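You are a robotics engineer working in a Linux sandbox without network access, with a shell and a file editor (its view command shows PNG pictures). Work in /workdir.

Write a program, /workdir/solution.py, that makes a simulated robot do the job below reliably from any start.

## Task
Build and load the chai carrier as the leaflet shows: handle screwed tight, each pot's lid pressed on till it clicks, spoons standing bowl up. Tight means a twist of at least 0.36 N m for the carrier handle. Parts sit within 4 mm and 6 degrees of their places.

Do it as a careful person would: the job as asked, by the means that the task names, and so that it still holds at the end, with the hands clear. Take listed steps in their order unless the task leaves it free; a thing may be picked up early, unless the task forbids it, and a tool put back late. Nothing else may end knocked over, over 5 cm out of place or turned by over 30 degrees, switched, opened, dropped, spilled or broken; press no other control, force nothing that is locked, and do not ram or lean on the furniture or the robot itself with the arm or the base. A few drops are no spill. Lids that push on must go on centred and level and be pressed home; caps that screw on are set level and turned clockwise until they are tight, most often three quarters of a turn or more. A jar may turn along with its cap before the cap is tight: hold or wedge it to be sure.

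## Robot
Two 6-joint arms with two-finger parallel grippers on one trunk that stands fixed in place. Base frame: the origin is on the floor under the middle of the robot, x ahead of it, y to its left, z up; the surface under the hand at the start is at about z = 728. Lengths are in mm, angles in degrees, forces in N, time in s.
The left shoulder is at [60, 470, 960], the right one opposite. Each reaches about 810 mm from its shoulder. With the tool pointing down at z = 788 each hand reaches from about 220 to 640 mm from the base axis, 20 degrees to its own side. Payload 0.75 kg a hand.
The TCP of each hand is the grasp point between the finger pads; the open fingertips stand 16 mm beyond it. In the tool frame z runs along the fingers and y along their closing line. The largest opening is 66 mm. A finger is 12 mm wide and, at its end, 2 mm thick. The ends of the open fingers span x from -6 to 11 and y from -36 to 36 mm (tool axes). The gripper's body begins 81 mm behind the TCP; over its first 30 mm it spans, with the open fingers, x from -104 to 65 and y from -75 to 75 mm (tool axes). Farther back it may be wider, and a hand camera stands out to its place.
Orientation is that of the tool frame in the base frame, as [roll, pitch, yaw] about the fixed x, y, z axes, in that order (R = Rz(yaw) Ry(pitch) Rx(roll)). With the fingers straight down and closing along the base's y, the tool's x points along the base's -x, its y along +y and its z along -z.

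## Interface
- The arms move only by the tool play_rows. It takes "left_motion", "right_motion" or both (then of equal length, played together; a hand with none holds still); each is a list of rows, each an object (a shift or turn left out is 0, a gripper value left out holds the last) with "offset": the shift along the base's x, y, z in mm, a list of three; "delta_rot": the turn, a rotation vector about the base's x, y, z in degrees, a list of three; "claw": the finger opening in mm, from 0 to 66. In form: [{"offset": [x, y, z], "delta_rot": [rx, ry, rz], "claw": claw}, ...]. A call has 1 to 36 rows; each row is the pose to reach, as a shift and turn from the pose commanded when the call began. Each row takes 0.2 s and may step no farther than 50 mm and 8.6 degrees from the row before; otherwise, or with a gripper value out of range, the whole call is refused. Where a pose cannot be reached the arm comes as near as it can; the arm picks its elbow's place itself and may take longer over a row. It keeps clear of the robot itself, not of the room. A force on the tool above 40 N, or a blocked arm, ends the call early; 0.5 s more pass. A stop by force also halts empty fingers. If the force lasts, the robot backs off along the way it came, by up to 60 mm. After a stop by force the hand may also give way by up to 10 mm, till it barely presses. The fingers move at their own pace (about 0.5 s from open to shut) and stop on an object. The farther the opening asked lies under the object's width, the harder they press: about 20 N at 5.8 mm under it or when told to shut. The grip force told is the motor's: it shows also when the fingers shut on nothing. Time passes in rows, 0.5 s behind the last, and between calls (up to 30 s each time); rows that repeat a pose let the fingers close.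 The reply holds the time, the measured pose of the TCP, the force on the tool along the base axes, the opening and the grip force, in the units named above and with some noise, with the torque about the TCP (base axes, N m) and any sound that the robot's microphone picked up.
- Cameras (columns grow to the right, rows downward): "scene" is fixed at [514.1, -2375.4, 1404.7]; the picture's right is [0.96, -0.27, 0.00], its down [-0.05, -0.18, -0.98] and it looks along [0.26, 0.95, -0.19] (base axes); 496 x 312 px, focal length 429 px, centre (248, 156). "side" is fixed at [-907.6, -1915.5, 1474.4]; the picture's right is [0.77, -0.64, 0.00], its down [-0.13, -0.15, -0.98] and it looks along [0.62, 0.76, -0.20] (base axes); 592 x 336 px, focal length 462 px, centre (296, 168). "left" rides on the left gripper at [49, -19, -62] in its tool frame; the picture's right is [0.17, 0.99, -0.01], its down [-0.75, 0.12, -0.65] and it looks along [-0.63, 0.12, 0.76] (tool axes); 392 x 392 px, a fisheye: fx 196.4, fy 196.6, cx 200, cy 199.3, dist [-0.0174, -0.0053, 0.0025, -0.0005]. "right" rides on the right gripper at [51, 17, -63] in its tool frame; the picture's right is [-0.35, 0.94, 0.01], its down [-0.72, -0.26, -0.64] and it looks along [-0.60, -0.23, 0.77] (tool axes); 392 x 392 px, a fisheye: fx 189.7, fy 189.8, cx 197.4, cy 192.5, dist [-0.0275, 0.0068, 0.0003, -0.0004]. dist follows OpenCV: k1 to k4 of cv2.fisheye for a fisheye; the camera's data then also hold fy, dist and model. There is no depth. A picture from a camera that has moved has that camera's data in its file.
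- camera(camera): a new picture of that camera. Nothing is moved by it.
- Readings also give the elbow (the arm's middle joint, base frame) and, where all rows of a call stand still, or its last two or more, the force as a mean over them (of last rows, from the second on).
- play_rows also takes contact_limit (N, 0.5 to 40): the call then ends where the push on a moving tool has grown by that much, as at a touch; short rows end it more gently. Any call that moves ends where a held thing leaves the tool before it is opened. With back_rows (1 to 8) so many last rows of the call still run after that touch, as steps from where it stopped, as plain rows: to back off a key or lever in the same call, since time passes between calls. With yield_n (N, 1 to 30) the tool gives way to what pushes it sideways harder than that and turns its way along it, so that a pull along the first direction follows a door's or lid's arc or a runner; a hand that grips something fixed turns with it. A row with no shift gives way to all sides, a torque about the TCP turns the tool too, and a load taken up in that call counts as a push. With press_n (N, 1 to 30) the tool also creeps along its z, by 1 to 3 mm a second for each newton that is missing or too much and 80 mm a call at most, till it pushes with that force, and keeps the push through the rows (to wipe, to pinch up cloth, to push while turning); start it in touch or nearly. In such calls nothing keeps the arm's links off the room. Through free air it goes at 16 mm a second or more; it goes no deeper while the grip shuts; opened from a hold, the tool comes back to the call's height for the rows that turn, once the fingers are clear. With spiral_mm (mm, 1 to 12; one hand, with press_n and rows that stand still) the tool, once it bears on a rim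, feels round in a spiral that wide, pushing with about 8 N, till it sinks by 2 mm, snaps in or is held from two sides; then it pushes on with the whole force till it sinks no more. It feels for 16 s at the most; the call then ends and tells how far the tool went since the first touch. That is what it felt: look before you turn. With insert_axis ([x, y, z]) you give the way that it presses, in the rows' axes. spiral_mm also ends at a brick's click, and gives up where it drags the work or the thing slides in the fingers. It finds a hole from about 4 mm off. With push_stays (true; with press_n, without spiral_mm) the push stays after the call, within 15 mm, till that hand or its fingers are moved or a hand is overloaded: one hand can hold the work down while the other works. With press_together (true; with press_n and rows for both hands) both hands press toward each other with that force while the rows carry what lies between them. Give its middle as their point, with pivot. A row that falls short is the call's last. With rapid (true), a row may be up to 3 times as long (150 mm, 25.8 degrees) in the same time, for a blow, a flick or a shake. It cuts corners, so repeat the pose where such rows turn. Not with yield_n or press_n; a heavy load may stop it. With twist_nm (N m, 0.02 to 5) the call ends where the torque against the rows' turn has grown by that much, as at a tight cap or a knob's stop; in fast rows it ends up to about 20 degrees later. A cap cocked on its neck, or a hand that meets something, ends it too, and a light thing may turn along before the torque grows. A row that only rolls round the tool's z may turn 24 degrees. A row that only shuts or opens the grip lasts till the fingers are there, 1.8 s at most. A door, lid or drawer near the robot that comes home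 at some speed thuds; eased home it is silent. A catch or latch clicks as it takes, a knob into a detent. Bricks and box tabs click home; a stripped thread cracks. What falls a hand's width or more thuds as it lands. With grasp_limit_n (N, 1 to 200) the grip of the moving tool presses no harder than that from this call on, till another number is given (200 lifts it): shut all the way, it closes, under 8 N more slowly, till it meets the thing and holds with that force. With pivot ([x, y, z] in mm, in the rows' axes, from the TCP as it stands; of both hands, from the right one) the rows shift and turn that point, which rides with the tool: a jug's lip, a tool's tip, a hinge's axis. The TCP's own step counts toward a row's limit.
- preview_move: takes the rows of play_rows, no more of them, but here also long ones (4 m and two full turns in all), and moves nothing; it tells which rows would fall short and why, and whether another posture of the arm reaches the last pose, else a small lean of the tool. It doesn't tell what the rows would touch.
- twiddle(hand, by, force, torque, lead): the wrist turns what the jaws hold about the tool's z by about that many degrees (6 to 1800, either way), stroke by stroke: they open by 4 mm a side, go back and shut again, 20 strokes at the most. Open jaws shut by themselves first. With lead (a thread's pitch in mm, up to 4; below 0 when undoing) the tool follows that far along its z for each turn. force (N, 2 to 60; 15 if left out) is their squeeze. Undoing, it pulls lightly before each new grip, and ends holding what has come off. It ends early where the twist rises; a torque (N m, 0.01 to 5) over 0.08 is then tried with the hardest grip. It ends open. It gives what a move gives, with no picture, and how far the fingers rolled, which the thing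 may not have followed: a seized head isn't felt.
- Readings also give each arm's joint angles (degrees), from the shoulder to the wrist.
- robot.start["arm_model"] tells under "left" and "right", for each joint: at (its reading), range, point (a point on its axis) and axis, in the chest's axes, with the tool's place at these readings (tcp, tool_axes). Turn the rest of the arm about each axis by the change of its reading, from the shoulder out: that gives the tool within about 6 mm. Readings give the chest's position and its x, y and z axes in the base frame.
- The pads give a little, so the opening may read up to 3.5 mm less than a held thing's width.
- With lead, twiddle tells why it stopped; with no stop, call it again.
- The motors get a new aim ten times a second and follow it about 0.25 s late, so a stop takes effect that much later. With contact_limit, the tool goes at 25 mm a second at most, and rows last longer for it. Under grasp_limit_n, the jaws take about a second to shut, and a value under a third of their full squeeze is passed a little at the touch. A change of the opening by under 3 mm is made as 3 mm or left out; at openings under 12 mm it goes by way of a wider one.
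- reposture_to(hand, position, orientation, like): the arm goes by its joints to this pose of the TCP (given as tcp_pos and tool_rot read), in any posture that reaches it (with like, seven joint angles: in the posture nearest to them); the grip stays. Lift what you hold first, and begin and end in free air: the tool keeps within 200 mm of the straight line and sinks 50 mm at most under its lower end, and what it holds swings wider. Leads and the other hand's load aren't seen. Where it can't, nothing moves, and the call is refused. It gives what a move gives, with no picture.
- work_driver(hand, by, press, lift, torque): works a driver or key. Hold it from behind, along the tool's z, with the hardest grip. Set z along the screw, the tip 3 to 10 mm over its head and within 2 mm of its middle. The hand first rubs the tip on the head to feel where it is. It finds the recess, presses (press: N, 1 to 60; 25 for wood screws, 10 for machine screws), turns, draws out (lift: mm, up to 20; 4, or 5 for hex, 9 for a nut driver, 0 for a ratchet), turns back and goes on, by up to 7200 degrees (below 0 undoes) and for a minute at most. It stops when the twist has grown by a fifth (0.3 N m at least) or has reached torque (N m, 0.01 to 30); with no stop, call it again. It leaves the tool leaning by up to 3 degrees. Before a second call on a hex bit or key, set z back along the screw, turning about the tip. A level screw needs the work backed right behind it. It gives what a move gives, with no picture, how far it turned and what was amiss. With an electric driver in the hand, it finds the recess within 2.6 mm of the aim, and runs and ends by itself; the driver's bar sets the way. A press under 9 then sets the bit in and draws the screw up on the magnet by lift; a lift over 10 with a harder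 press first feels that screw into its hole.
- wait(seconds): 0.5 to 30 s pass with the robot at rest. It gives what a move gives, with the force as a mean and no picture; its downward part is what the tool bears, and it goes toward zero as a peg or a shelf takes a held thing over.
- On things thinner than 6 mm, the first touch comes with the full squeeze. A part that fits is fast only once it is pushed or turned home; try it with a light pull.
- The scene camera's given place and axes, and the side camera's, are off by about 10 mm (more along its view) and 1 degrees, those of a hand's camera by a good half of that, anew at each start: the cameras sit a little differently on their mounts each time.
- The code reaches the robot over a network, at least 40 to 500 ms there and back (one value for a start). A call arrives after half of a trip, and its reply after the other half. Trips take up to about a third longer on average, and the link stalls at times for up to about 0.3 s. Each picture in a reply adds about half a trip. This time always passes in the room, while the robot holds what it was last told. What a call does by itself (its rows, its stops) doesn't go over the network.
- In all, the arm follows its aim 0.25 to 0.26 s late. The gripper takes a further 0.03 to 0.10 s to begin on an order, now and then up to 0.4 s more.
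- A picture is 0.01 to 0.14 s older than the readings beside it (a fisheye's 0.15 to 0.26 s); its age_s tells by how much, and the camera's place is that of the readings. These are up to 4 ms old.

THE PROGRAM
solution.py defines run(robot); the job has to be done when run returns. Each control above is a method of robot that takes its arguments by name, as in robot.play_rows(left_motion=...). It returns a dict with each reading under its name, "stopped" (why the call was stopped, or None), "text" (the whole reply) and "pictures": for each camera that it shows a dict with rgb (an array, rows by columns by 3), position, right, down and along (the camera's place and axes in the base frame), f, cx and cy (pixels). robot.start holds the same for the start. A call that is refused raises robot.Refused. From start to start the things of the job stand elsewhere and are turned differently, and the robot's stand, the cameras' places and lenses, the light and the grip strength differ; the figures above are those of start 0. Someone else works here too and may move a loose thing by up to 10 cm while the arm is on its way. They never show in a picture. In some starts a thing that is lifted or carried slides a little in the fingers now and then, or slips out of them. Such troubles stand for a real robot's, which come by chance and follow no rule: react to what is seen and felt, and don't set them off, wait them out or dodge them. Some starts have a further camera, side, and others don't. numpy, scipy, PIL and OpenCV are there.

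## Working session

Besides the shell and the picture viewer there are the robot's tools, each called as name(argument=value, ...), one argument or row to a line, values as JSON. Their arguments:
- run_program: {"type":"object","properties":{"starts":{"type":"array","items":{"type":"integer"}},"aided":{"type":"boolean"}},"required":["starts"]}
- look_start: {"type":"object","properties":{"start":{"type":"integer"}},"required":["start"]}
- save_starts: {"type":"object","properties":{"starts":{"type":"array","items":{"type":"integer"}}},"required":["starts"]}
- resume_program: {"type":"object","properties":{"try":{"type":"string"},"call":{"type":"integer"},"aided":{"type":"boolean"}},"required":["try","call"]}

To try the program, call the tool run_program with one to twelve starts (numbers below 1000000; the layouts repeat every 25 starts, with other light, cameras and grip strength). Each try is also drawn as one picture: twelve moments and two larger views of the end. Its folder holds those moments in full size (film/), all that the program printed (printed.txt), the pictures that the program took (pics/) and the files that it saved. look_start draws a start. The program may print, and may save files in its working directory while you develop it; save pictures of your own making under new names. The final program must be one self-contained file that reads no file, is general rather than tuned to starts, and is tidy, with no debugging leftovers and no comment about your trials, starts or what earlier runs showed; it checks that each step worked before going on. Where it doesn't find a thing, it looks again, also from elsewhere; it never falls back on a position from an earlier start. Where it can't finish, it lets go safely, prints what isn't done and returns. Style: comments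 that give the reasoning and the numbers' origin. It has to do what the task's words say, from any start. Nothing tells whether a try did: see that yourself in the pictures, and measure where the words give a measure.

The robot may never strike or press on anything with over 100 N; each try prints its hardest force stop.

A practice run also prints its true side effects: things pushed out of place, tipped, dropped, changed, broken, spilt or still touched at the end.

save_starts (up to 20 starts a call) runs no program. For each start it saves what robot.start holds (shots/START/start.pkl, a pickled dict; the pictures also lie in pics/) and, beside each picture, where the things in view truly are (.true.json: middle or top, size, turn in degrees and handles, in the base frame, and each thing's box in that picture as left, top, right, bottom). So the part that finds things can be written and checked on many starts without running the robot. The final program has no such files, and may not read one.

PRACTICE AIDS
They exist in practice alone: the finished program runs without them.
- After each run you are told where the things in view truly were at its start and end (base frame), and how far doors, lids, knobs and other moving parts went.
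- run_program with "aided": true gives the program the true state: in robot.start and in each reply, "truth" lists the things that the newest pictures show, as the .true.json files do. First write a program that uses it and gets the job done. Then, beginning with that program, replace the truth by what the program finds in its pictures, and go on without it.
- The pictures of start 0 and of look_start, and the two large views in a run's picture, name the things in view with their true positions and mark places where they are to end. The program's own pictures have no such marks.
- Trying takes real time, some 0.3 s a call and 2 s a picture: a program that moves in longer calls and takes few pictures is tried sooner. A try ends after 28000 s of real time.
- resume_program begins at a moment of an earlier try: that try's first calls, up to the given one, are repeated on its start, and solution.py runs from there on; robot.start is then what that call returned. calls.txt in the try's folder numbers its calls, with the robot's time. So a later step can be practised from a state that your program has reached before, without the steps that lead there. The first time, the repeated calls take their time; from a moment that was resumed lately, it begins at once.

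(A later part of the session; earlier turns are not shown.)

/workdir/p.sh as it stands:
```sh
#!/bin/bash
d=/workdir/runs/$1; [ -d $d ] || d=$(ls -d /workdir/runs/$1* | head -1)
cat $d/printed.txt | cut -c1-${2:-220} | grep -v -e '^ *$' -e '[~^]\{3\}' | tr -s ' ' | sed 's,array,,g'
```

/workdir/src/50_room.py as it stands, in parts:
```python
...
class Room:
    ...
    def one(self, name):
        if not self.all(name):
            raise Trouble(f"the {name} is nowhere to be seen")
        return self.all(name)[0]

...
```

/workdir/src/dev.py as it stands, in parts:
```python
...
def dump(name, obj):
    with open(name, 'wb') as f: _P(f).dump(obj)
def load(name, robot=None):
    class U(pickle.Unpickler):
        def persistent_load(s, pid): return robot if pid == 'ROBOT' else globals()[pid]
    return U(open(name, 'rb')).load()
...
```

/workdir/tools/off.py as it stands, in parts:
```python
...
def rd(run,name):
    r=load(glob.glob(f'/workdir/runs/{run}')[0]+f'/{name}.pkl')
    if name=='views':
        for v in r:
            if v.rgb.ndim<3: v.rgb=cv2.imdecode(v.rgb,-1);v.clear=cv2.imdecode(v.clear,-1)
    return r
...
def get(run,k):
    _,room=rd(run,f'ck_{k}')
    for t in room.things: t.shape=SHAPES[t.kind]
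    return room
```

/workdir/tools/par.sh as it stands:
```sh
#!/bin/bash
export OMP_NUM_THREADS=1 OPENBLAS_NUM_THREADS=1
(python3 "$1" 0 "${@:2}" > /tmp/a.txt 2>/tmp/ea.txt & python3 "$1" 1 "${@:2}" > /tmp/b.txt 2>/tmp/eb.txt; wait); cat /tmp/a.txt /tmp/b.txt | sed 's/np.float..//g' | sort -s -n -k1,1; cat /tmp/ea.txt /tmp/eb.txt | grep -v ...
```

View /workdir/view/a.png

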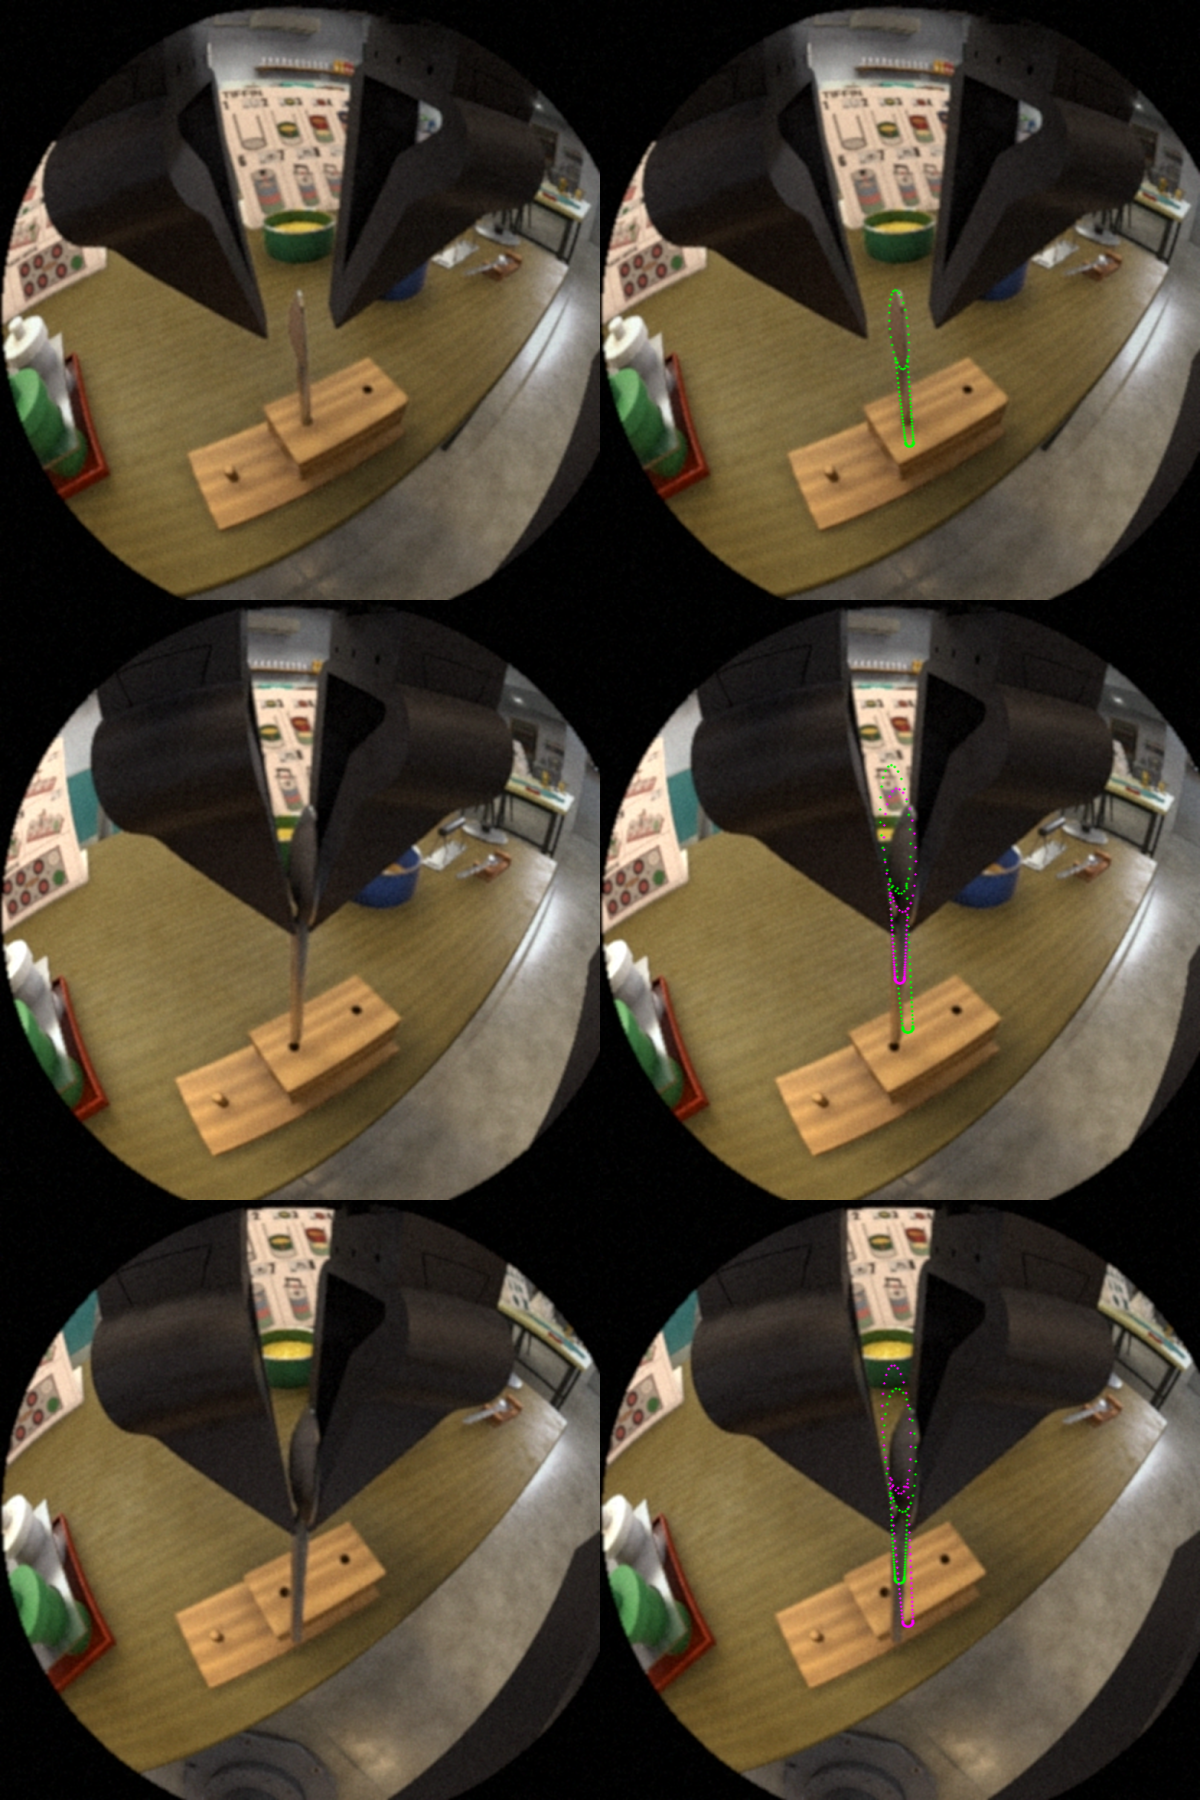

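```bash
cd /workdir && ./p.sh 067_start230 | sed -n '/CHECKPOINT 15 /,/CHECKPOINT 17/p' | cut -c1-150 | grep -v carrier | head -30; cd tools; cat > x.py <<'E'
from off import *
runs=sorted(os.path.basename(d) for p in ('05[012]_*','064_*','067_*','068_*','074_*') for d in glob.glob('/workdir/runs/'+p))[int(sys.argv[1])::2]
data=[]
for run in runs:
    if not os.path.exists(f'/workdir/runs/{run}/ck_15.pkl'): continue
    R=rd(run,'rec');V=load(f'/workdir/runs/{run}/views.pkl');room=get(run,15)
    for r in R:
        if r[0]=='prior' and r[3][1]=='spoon':
            v=V[r[3][0]];h=[x for x in R if x[0]=='hold' and x[3][0]==v.index][0][3][2]
            data.append((run,v,r[3][2],h,room.one('block').pose,room.one('plate').pose,room.table))
dump(f'/tmp/spoons{sys.argv[1]}.pkl',data);print(len(data))
E
./par.sh x.py; grep ' T ' /tmp/sp.txt | awk '{print $9}' | sort -n | uniq -c | paste -sd' '
```

```text
[734/122] CHECKPOINT 15 clock 1422.5
[734/122] PLAN spoon right True 1.99 35.07 35.0 [ 3.7 -0. 86.6] [442.4 13.8 736.8]
[737/123] seen spoon 1.54 [ 0.1 0.4 -0.1 -0.6 0.2 -2.9]
[745/123] at [-0.1 0.3 -0.3 0.1 -0.1 -0.1]
[746/123] width 4.3 [-0.3 0.5 -0.9 0. -0.1 -0. ]
[748/124] hold spoon 0.98 65 [-0.1 -0.3 -0.1 -0. -0.7 0.6] 4.3
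[752/125] hold spoon 0.93 66 [-0. 0.5 0.1 -0. 0.2 -0.3] 4.3
[755/125] over [-0.3 -0.2 4.5]
[756/125] enter None [-1.2 1.1 -5.4] [2.1 0.5 3.5]
[758/125] down True [-1. 0. 0.] [(([-0.9, 56.7]), 16.0, 1)]
[761/126] INSPECT spoon 0.96 1.05 0.55 [-1. 2.2 -1.5] 0.57 [(([ 0.5, 54.9]), 5.0, 4)]
[761/126] spoon shows 0.89
[761/126] CHECKPOINT 16 clock 1474.7
[761/126] PLAN spoon right True 0.75 7.1 7.5 [ 1.2 0. 87.2] [328.5 32.9 736.8]
[765/127] seen spoon 1.4 [ 0.3 -2. -0.1 2.6 0.5 -3.6]
[770/127] at [-0.4 1.4 -0.4 -0.2 -0.1 0.1]
[771/127] width 4.3 [ 0.1 1.3 -0.1 -0.2 0. 0.1]
[773/128] hold spoon 0.53 53 [ -1.1 0.9 0.6 1. 9.1 -10.9] 3.8
[776/129] hold spoon 0.89 63 [ 0.4 0.6 -0.1 -0.1 -3.8 -6.4] 3.8
[778/130] hold spoon 0.95 63 [-0. 0.4 0.1 0. 0.1 -1.1] 3.8
[783/130] over [ 3.4 0.7 11.7]
[784/130] enter None [ 2.6 2. 11.5] [ 0.9 -5.4 22.6]
[784/130] down False [ 2.6 2. 38.5] [(([ -2.4, -55.3]), 41.0, 1)]
[787/131] hold spoon 0.86 70 [ 0.1 0.2 -0.1 -0.2 -2.9 -5. ] 2.8
[792/131] over [0.4 0. 5.7]
[793/131] enter None [-1. -0.7 -8.3] [1.6 1.9 3.9]
[795/131] down True [ 0.9 -0.2 -2. ] [(([ -0.1, -56.9]), 13.0, 1)]
[798/132] INSPECT spoon 1.17 1.4 0.46 [ 2.6 -0.6 0.4] 2.02 [(([ 1. , -57.7]), 5.0, 0)]
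[798/132] spoon shows 1.15
[798/132] CHECKPOINT 17 clock 1534.3
170
230
      1 -0       1 2       7 3      49 4      24 5       1 6
```

```bash
cd /workdir && wc -l src/* && cat src/70_skills.py
```

```text
   142 src/10_geometry.py
   219 src/20_arm.py
   240 src/30_view.py
   187 src/35_shapes.py
   156 src/40_calib.py
   223 src/45_find.py
   236 src/50_room.py
   183 src/55_survey.py
   188 src/60_plan.py
   382 src/70_skills.py
   462 src/80_job.py
    78 src/90_run.py
    89 src/dev.py
  2785 total
# --------------------------------------------------------------------------------------
# Taking and placing.
# --------------------------------------------------------------------------------------
# Between flat pads a thing can slide down, or swing about the closing line. A swing that is
# tried may be off by half the step to the next; a spoon's thin tip needs the finest steps.
SLIPS = np.c_[tuple(combos((0, 6, 13), (0, 7, -7, 15, -15, 24, -24)))]
SPOON_SLIPS = np.c_[tuple(combos([0], np.arange(-21, 22, 1.5)))]
# How many more points of the outline a wrong lean may fit by chance: most for what is seen end on.
SLIP_TOLLS = {"sleeve": 16, "lid": 10, "spoon": 10}


def pose_in_fingers(room, view, thing, guess):
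    """The best Fit of a held thing. One view tells a lean poorly, and things seldom slip; so
    a slip counts only if clearly more of the outline fits with it, and less of it misses."""
    pads = view.tool @ shift([2.5, 0, 10 * (thing.kind not in ROUND)])
    slips, down, slack, reaches = SLIPS, -Z, (4, 0.8, 4, 1.5, 5, 1.5), (6, 4, 3, 2, 2)
    if thing.kind == "handle":  # held at the very tips, it can slide only along its stem
        down, slack, reaches = -axis_of(guess)[2] * axis_of(guess), (1.5, 1, 1, 3, 8, 3), (10, 7, 5, 3, 2, 2)
    if thing.kind == "spoon":  # only its tip tells a swing
        slips = SPOON_SLIPS if view.sees(origin(guess)) else []
        slack, reaches, view = (0.7, 0.7, 0.7, 0.7, 1, 10), (3, 2, 2), copy.copy(view)
        for hole in [*apply(room.one("block").pose, BLOCK_HOLES + 30 * Z), *apply(room.one("plate").pose, SPOON_HOLES)]:
            view.clear = view.clear & 1 - view.cover(ring(hole, 4.5, 8)[:, :3], 1)  # a hole looks like that tip

    def fitted(slide, swing, slack, toll):
        start = shift(slide * down) @ pads @ turn(1, swing) @ inv(pads) @ guess
        fit = Fit(thing.shape.outline, start, [view], slack, reaches, about=pads)
        score = (fit.share - 0.55) * fit.count  # a right pose has a share of 0.8, a wrong one 0.3
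        if thing.kind == "spoon":  # its stem has to show up to the tip, and not beyond
            clearly = stands_out(view, apply(fit.pose, np.outer([3, 6, 9, 12, -7, -10, -13], Z)))[0]
            score += 30 * (clearly[:4].mean() - clearly[4:].min())
        return score - toll, fit

    fits = [fitted(0, 0, (2, 0.8, 2, 0.1, 0.1, 0.1) if thing.kind in ROUND else slack, 0)]
    fits += [fitted(slide, swing, slack, SLIP_TOLLS.get(thing.kind, 4) + 0.15 * (slide + abs(swing))) for slide, swing in slips]
    return max(fits, key=lambda pair: pair[0])[1]


def check_hold(room, arm):
    """Look how the thing sits in the fingers, and give the picture."""
    view, thing = arm.look(), arm.held
    record('prior', view.index, thing.name, view.tool @ arm.in_hand)  #DEV
    fit = pose_in_fingers(room, view, thing, view.tool @ arm.in_hand)
    note('hold', thing.name, fit.share, fit.count, untwist(inv(view.tool) @ fit.pose @ inv(arm.in_hand)), arm.width)  #DEV
    if fit.share > 0.4 and thing.kind != "rest":  # that one may sag: the table will right it
        arm.in_hand = inv(view.tool) @ fit.pose
    thing.pose = view.tool @ arm.in_hand
    record('hold', view.index, thing.name, thing.pose)  #DEV
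    return view


def look_closely(room, arm, thing):
    """Make sure that a thing is where it is thought to be, and measure it anew."""
    views, slack, about = [arm.look()], None, None
    if thing.stands_in_hole:  # the block shows its place better than the thin spoon does
        block = room.one("block")
        found = refit(block, views, room.resting())
        if found.merit > 1:
            for standing in [spoon for spoon in room.loose("spoon") if spoon.stands_in_hole] + [block]:
                standing.pose = found.pose @ inv(block.pose) @ standing.pose
        slack, about = (0.3, 0.3, 0.3, 1.2, 1.2, 8), apply(thing.pose, 20 * Z)
    if thing.toppled and thing.kind in ROUND:  # seen end on, it hardly shows how it is turned
        slack = (8, 8, 1, 0.5, 0.5, 1.5)
    plain = Thing(thing.kind, thing.pose)  # of any colour, since it may be in the hand's shadow
    found = refit(plain, views, room.resting(thing), slack, about)
    if found.merit < 1.4 and not thing.stands_in_hole:
        found = refit_widely(plain, views, room.resting(thing))
    note('seen', thing.name, found.merit, untwist(shift(-thing.middle) @ found.pose @ inv(thing.pose) @ shift(thing.middle)))  #DEV
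    record('seen', views[0].index, thing.name, found.pose)  #DEV
    if found.merit < 1:
        raise Trouble(f"the {thing.name} is not where it should be")
    thing.pose = found.pose


def get_ready(room, plan):
    room.in_work = plan.thing
    if plan.cost == np.inf:
        room.reserve = max(room.reserve - 1.75, -1)  # next time, less room will do
        raise Trouble(f"no hand can get at the {plan.thing.name}")
    if not plan.arm.partner.held:
        room.park(plan.arm.partner)
    plan.arm.grip(plan.opening)


def reach_for(arm, thing, goal):
    """The last stretch of the open fingers' way to a grip."""
    arm.settle(goal @ shift(-36 * Z), within=1.5)
    arm.move(goal, step=8)
    arm.settle(goal, within=1.2, tries=2)
    note('at', untwist(inv(goal) @ arm.pose))  #DEV
    if norm(origin(arm.pose) - origin(goal)) > 7:
        raise Trouble(f"the fingers met something on their way to the {thing.name}")


def grasp(room, plan):
    """Go to a thing, look once more, and close the fingers on it."""
    thing, arm, grip = plan.thing, plan.arm, plan.grip
    note('PLAN', thing.name, arm.side, plan.final, plan.cost, 180 - lean(thing.pose @ grip), 180 - lean(plan.target @ grip), origin(grip), origin(plan.target))  #DEV
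    get_ready(room, plan)
    room.travel(arm, arm.solve(thing.pose @ grip @ shift(-BACK * Z))[0])
    look_closely(room, arm, thing)
    reach_for(arm, thing, thing.pose @ grip)
    width = arm.grip(0)
    note('width', width, untwist(inv(thing.pose @ grip) @ arm.pose))  #DEV
    if not max(plan.width - 5.5, 1.5) < width < plan.width + 5:
        raise Trouble(f"the fingers closed to {width} mm on the {thing.name}")
    arm.held, arm.held_width, arm.in_hand = thing, width, inv(arm.pose) @ thing.pose
    arm.taken_from, arm.taken_at = thing.pose, arm.pose
    arm.in_hand[1, 3] = inv(plan.grip)[1, 3]  # the fingers have centred it


def pushing(arm, force):
    """The change of the motors' aims that makes the hand push with a force."""
    slope = slopes_of(lambda q: origin(arm.true_pose(q)), arm.q)[1]
    return np.degrees(np.degrees(force @ slope) / 1000 / JOINT_STIFFNESS)


def enter(arm, rim):
    """Lower what is held through the pose at which it meets the rim of its seat. Where it
    lands on the rim, feel round in widening circles with a light push till it sinks. Not so
    with a spoon: its tip would stick, and it would only swing in the fingers."""
    radii = {"spoon": (), "lid": (1.2, 2.2, 3.2)}.get(arm.held.kind, (1.0, 1.8, 2.6, 3.5, 4.5))
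    arm.settle(shift(3.5 * Z) @ rim, within=0.6)
    note('over', origin(arm.pose) - origin(rim))  #DEV
    arm.move(shift(-6.5 * Z) @ rim, step=2.5)
    for radius in (*radii, None):
        off = origin(arm.pose) - origin(rim)
        note('enter', radius, off, *feel(arm)[:1])  #DEV
        if off[2] < -3.8 or radius is None:
            break
        spots = np.vstack([radius * heading(np.arange(0, 361, 40) + 100 * radius), 0 * Z])
        arm.follow(arm.solve(shift(spots + off[2] * Z) @ rim)[0], effort=pushing(arm, -4 * Z))
    if off[2] > 0:  # it met the rim early, so it hangs that much lower than was thought
        arm.in_hand = inv(arm.pose) @ shift(-(off[2] + 1) * Z) @ arm.pose @ arm.in_hand
    elif off[2] > -3.8 and not radii:  # a tip that lands late is nearer along the camera's line of sight
        sight = unit(origin(arm.mount) - origin(arm.in_hand))
        arm.in_hand = shift(-(off[2] + 0.2) * sight / max(arm.pose[2, :3] @ sight, 0.5)) @ arm.in_hand
    return off[2] < -3.8


def lower(arm, goal, beyond=3.0):
    """Go down till what is held rests, a little at a time so that nothing is forced. Gives
    how far above the goal the hand has stopped."""
    height = (origin(arm.pose) - origin(goal))[2]
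    for aim in np.linspace(height, -beyond, int(abs(height) / 15) + 2)[1:]:
        arm.move(shift(aim * Z) @ goal, step=5)
        height = (origin(arm.pose) - origin(goal))[2]
        if height > aim + 6:
            break
    return height


def centre(arm, goal):
    """A glass or pot has up to 3 mm of play in its hole. Where the hand has strayed in setting
    it down, ease it up and set it down again, aiming off by as much."""
    aim = 0 * Z
    for _ in range(4):
        off = origin(arm.pose) - origin(goal)
        if norm(off[:2]) < 1:
            break
        aim = aim - 0.7 * off * [1, 1, 0]
        arm.move(shift(aim + (off[2] + 4) * Z) @ goal)
        arm.move(shift(aim + min(off[2] - 1.5, -1) * Z) @ goal, step=3)


# A spoon is let go once its tip is 5 mm into the socket, since the hand has no room lower down.
SPOON_SEAT, SPOON_SLIDE = 6.0, 8.0
THREAD_START = PLATE_SEAT + 5  # the handle drops this far onto the stud before it has to be turned
# How far above its seat a part meets the rim of the hole, the stud, or the pot.
ENTRY = {"glass": PLATE_SEAT - TRAY_FLOOR, "pot": PLATE_SEAT - TRAY_FLOOR, "spoon": PLATE_SEAT - SPOON_SEAT - SPOON_SLIDE,
         "sleeve": STUD_TOP - TRAY_FLOOR, "handle": STUD_TOP - THREAD_START, "lid": 8}


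def best_place(room, arm, targets, obstacles=None):
    """Which of the targets suits the way that the thing is held."""
    hold = copy.copy(GRIPS[arm.held.kind])
    hold.poses, hold.widths = inv(arm.in_hand)[None], np.array([arm.width])
    hold.openings = np.minimum(hold.widths + 12, WIDE_OPEN)
    costs = rate(room, arm, arm.held, hold, targets, room.obstacles() if obstacles is None else obstacles)[:, 0]
    if costs.min(initial=np.inf) == np.inf:
        raise Trouble(f"the {arm.held.name} cannot be placed as it is held")
    return targets[costs.argmin()]


def hover(room, arm, seats):
    """Bring what is held over its seat, and look at both till nothing is left to correct.
    Gives the seat, turned as suits the hand."""
    base, kind, seen = room.one("base"), arm.held.kind, False
    above = (ENTRY[kind] + (30 if kind == "spoon" else 14)) * Z  # its tip has to show clear of the hole
    aside = 0 * Z
    for _ in range(5):
        seat = inv(base.pose) @ best_place(room, arm, base.pose @ seats)
        seats = seats[axis_of(seats, 0) @ axis_of(seat, 0) > 0.8]
        room.travel(arm, arm.solve(base.pose @ shift(aside + above) @ seat @ inv(arm.in_hand))[0])
        view = check_hold(room, arm)
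        seen |= locate_carrier(room, [view], origin(seat) + ENTRY[kind] * Z)
        record('carrier', view.index, room.top_of_carrier().name, room.top_of_carrier().pose)  #DEV
        left = untwist(inv(base.pose @ shift(above) @ seat) @ arm.held.pose)
        if seen and norm(left[:3]) < 8 and norm(left[3:]) < 5:
            return seat
        if aside.any() and not seen:
            raise Trouble("the carrier is not where it was")
        aside = 35 * Z * (not seen)  # from higher up it hides less of the carrier
    raise Trouble(f"the {arm.held.name} does not keep still in the fingers")


def release(arm, wider=12):
    """Open a little and draw the fingers back, as far as the arm can."""
    if arm.held:
        arm.let_go()
    arm.grip(arm.width + wider)
    for back in (BACK, BACK * 0.7, BACK * 0.4):
        path = arm.straight(arm.pose @ shift(-back * Z), step=10)
        if path:
            arm.follow(path)
            break


def pick(room, plan):
    grasp(room, plan)
    plan.arm.move(shift(STROKE[plan.thing.kind] * Z) @ plan.arm.pose, step=10)
    check_hold(room, plan.arm)


# Where the hand aims at each try at a hole: twice where it is seen, then round about that.
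# A spoon's tip has under 1 mm of play and cannot feel round, so it gets a finer pattern.
ROUND_ABOUT = np.array([0, 120, 240, 60, 180, 300])
AIMS = [0 * Z, 0 * Z, *(2.0 * heading(ROUND_ABOUT))]
SPOON_AIMS = [0 * Z] * 3 + [*(1.2 * heading(ROUND_ABOUT)), *(2.3 * heading(ROUND_ABOUT + 30))]


def put_down(room, arm, target):
    """Set what is held on the table, or a spoon back into its block."""
    thing = arm.held
    depth = 30 * (thing.kind == "spoon" and lean(target) < 20)
    for aim in SPOON_AIMS if depth else AIMS[:1]:
        room.travel(arm, arm.solve(shift((depth + 20) * Z) @ target @ inv(arm.in_hand))[0])
        check_hold(room, arm)
        goal = shift(aim) @ target @ inv(arm.in_hand)
        down = (not depth or enter(arm, shift(depth * Z) @ goal)) and lower(arm, goal) < (12 if thing.kind == "rest" else 7)
        note('put', origin(arm.pose) - origin(goal))  #DEV
        if down:
            release(arm)
            thing.pose = target
            return look_closely(room, arm, thing)
        arm.move(shift(20 * Z) @ arm.pose, step=10)
    raise Trouble(f"something is in the way of the {thing.name}")


def make_room(room, thing, targets):
    """A plan that moves the loose part which keeps the hands from a thing, or None."""
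    others = [other for other in room.things if other.kind in ROUND and other.seat is None and other is not thing]
    for other in sorted(others, key=lambda other: norm(other.middle - thing.middle))[:4]:
        room.things.remove(other)
        freed = Plan(room, thing, targets, relay=True)
        # It goes neither into that hand's way again, nor into the way that the carrier will slide.
        taken = np.vstack([room.obstacles(), rod(thing.middle, apply(thing.pose @ freed.grip, -HAND * Z), 80, 20),
                           rod(room.centre, origin(room.one("base").pose), 180, 20)])
        room.things.append(other)
        spots = free_spots(room, other, taken) if freed.cost < np.inf else []
        if len(spots):
            plan = Plan(room, other, (spots[:, None] @ ANY_TURN[::2]).reshape(-1, 4, 4))
            if plan.cost < np.inf:
                plan.final = False
                return plan


def fetch(room, thing, seats):
    """Take a part in a grip that suits one of the seats; if need be, by way of other spots, or
    after moving another. Gives the arm that holds it."""
    for _ in range(5):
        targets = room.one("base").pose @ seats
        plan = Plan(room, thing, targets, relay=True)
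        if plan.cost == np.inf:
            plan = make_room(room, thing, targets) or plan
        if plan.final:
            pick(room, plan)
            return plan.arm
        if plan.thing.stands_in_hole:
            spin = inv(thing.pose) @ plan.target
            grasp(room, plan)
            plan.arm.move(thing.pose @ spin @ inv(plan.arm.in_hand))
            release(plan.arm)
        else:
            pick(room, plan)
            put_down(room, plan.arm, plan.target)
    raise Trouble(f"no grip on the {thing.name} leads to its place")


def choose(room, name, targets):
    """Of like parts that suit the targets about equally, one from the right: the glasses'
    holes that are left for later are hard to reach from there."""
    loose = room.loose(name)
    if not loose:
        raise Trouble(f"no loose {name} is to be seen")
    return loose[0] if len(loose) == 1 else min(
        loose, key=lambda thing: min(Plan(room, thing, targets).cost, 9) + thing.middle[1] / 200)


def seated_at(room, name, spot):
    return [thing for thing in room.all(name) if thing.seat is not None and norm(origin(thing.seat) - spot) < 10]


def insert(room, name, spot):
    """Fetch a part and lower it into its seat at a spot of the carrier."""
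    if seated_at(room, name, spot):
        return
    slide = SPOON_SLIDE * Z * (name == "spoon")
    seats = shift(spot + slide) @ ANY_TURN
    thing = choose(room, name, room.one("base").pose @ seats)
    arm = fetch(room, thing, seats)
    for aim in SPOON_AIMS if name == "spoon" else AIMS:
        seat = hover(room, arm, seats)
        goal = shift(aim) @ room.one("base").pose @ seat @ inv(arm.in_hand)
        rim = shift(ENTRY[thing.kind] * Z) @ goal
        arm.heard = ""
        home = enter(arm, rim)
        if home and thing.kind == "lid":
            press_on(arm)
        elif home:
            beyond = 0.5 if thing.kind == "spoon" else 3
            home = lower(arm, goal, beyond) < max(4, 0.2 * ENTRY[thing.kind])
        if home and thing.kind == "handle":  # beside the stud it sinks even deeper, or tips the plate
            thing.pose = arm.pose @ arm.in_hand
            home = (origin(arm.pose) - origin(goal))[2] > -4.5 and locate_carrier(room, [arm.look()])
        if home and thing.kind in ("glass", "pot", "lid"):
            centre(arm, goal)
        note('down', home, origin(arm.pose) - origin(goal), rel(thing.kind, spot))  #DEV
        if home:
            thing.seat = shift(-slide) @ seat
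            release(arm)
            return inspect(room, thing, [arm.look()])
        arm.move(shift(14 * Z) @ rim, step=8)
    raise Trouble(f"the {thing.name} does not go into its place")


def press_on(arm):
    """Press a lid ever harder till it snaps home, which takes 25 N at most."""
    def snapped():
        return "snap" in arm.heard or "click" in arm.heard

    start = arm.pose
    for force in range(6, 43, 4):  # the joints' friction takes up part of it
        note('press', force, origin(arm.pose) - origin(start), *feel(arm)[:2])  #DEV
        if snapped() or arm.reply[arm.side + "_wrist_force"][2] > 33:  # the robot stops at 40
            break
        arm.follow([arm.q], effort=pushing(arm, -force * Z))
    arm.guess_command()  # ease off outright: a hard push may have reset the command unannounced
    arm.fix_command()
    note('eased', origin(arm.pose) - origin(start), *feel(arm)[:2])  #DEV
    if not snapped():
        arm.move(shift(25 * Z) @ start, step=8)
        raise Trouble(f"the {arm.held.name} does not click home")


def spoon_shows(room, spoon, views):
    """How clearly a spoon is seen to stand in its hole: about 1.2 if it does, 0.4 if not."""
    foot = origin(spoon.pose)
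    return spoon_at(foot, views, room.resting(spoon)).merit * np.max(stems(views, patch(foot, 3), room.table))


def inspect(room, thing, views):
    """Make sure that a part which was felt to go home also sits in its seat, within the
    task's 4 mm and 6 degrees. One that is seen out of it, or is not seen from elsewhere
    either, counts as loose again."""
    locate_carrier(room, views, origin(thing.seat))
    thing.pose = room.one("base").pose @ thing.seat
    seated = refit(thing, views, room.resting(), (0.5, 0.5, 0.5, 0.3, 0.3, 10), reaches=(3, 2))
    found = refit(thing, views, room.resting(), (5, 5, 5, 4, 4, 10))
    note('INSPECT', thing.name, seated.merit, found.merit, found.in_view, found.middle - thing.middle, lean(found.pose), rel(thing.kind, origin(thing.seat)))  #DEV
    record('seen', views[0].index, thing.name, found.pose)  #DEV
    astray = found.merit > max(1.4, 2 * seated.merit) and (norm(found.middle - thing.middle) > 4 or lean(found.pose) > 6)
    if thing.kind == "spoon":  # it topples unless it is in its hole, so it only has to show
        note('spoon shows', spoon_shows(room, thing, views))  #DEV
        astray = spoon_shows(room, thing, views) < 0.55 and spoon_shows(room, thing, look_round(room, thing.middle)) < 0.6
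    elif thing.kind != "lid" and max(found.merit, seated.merit) < 1.1:  # a lid's click is proof enough
        astray = refit_widely(thing, look_round(room, thing.middle), room.resting()).merit < 1
    if astray:
        thing.pose, thing.seat = found.pose, None
        raise Trouble(f"the {thing.name} does not sit in its place")
```

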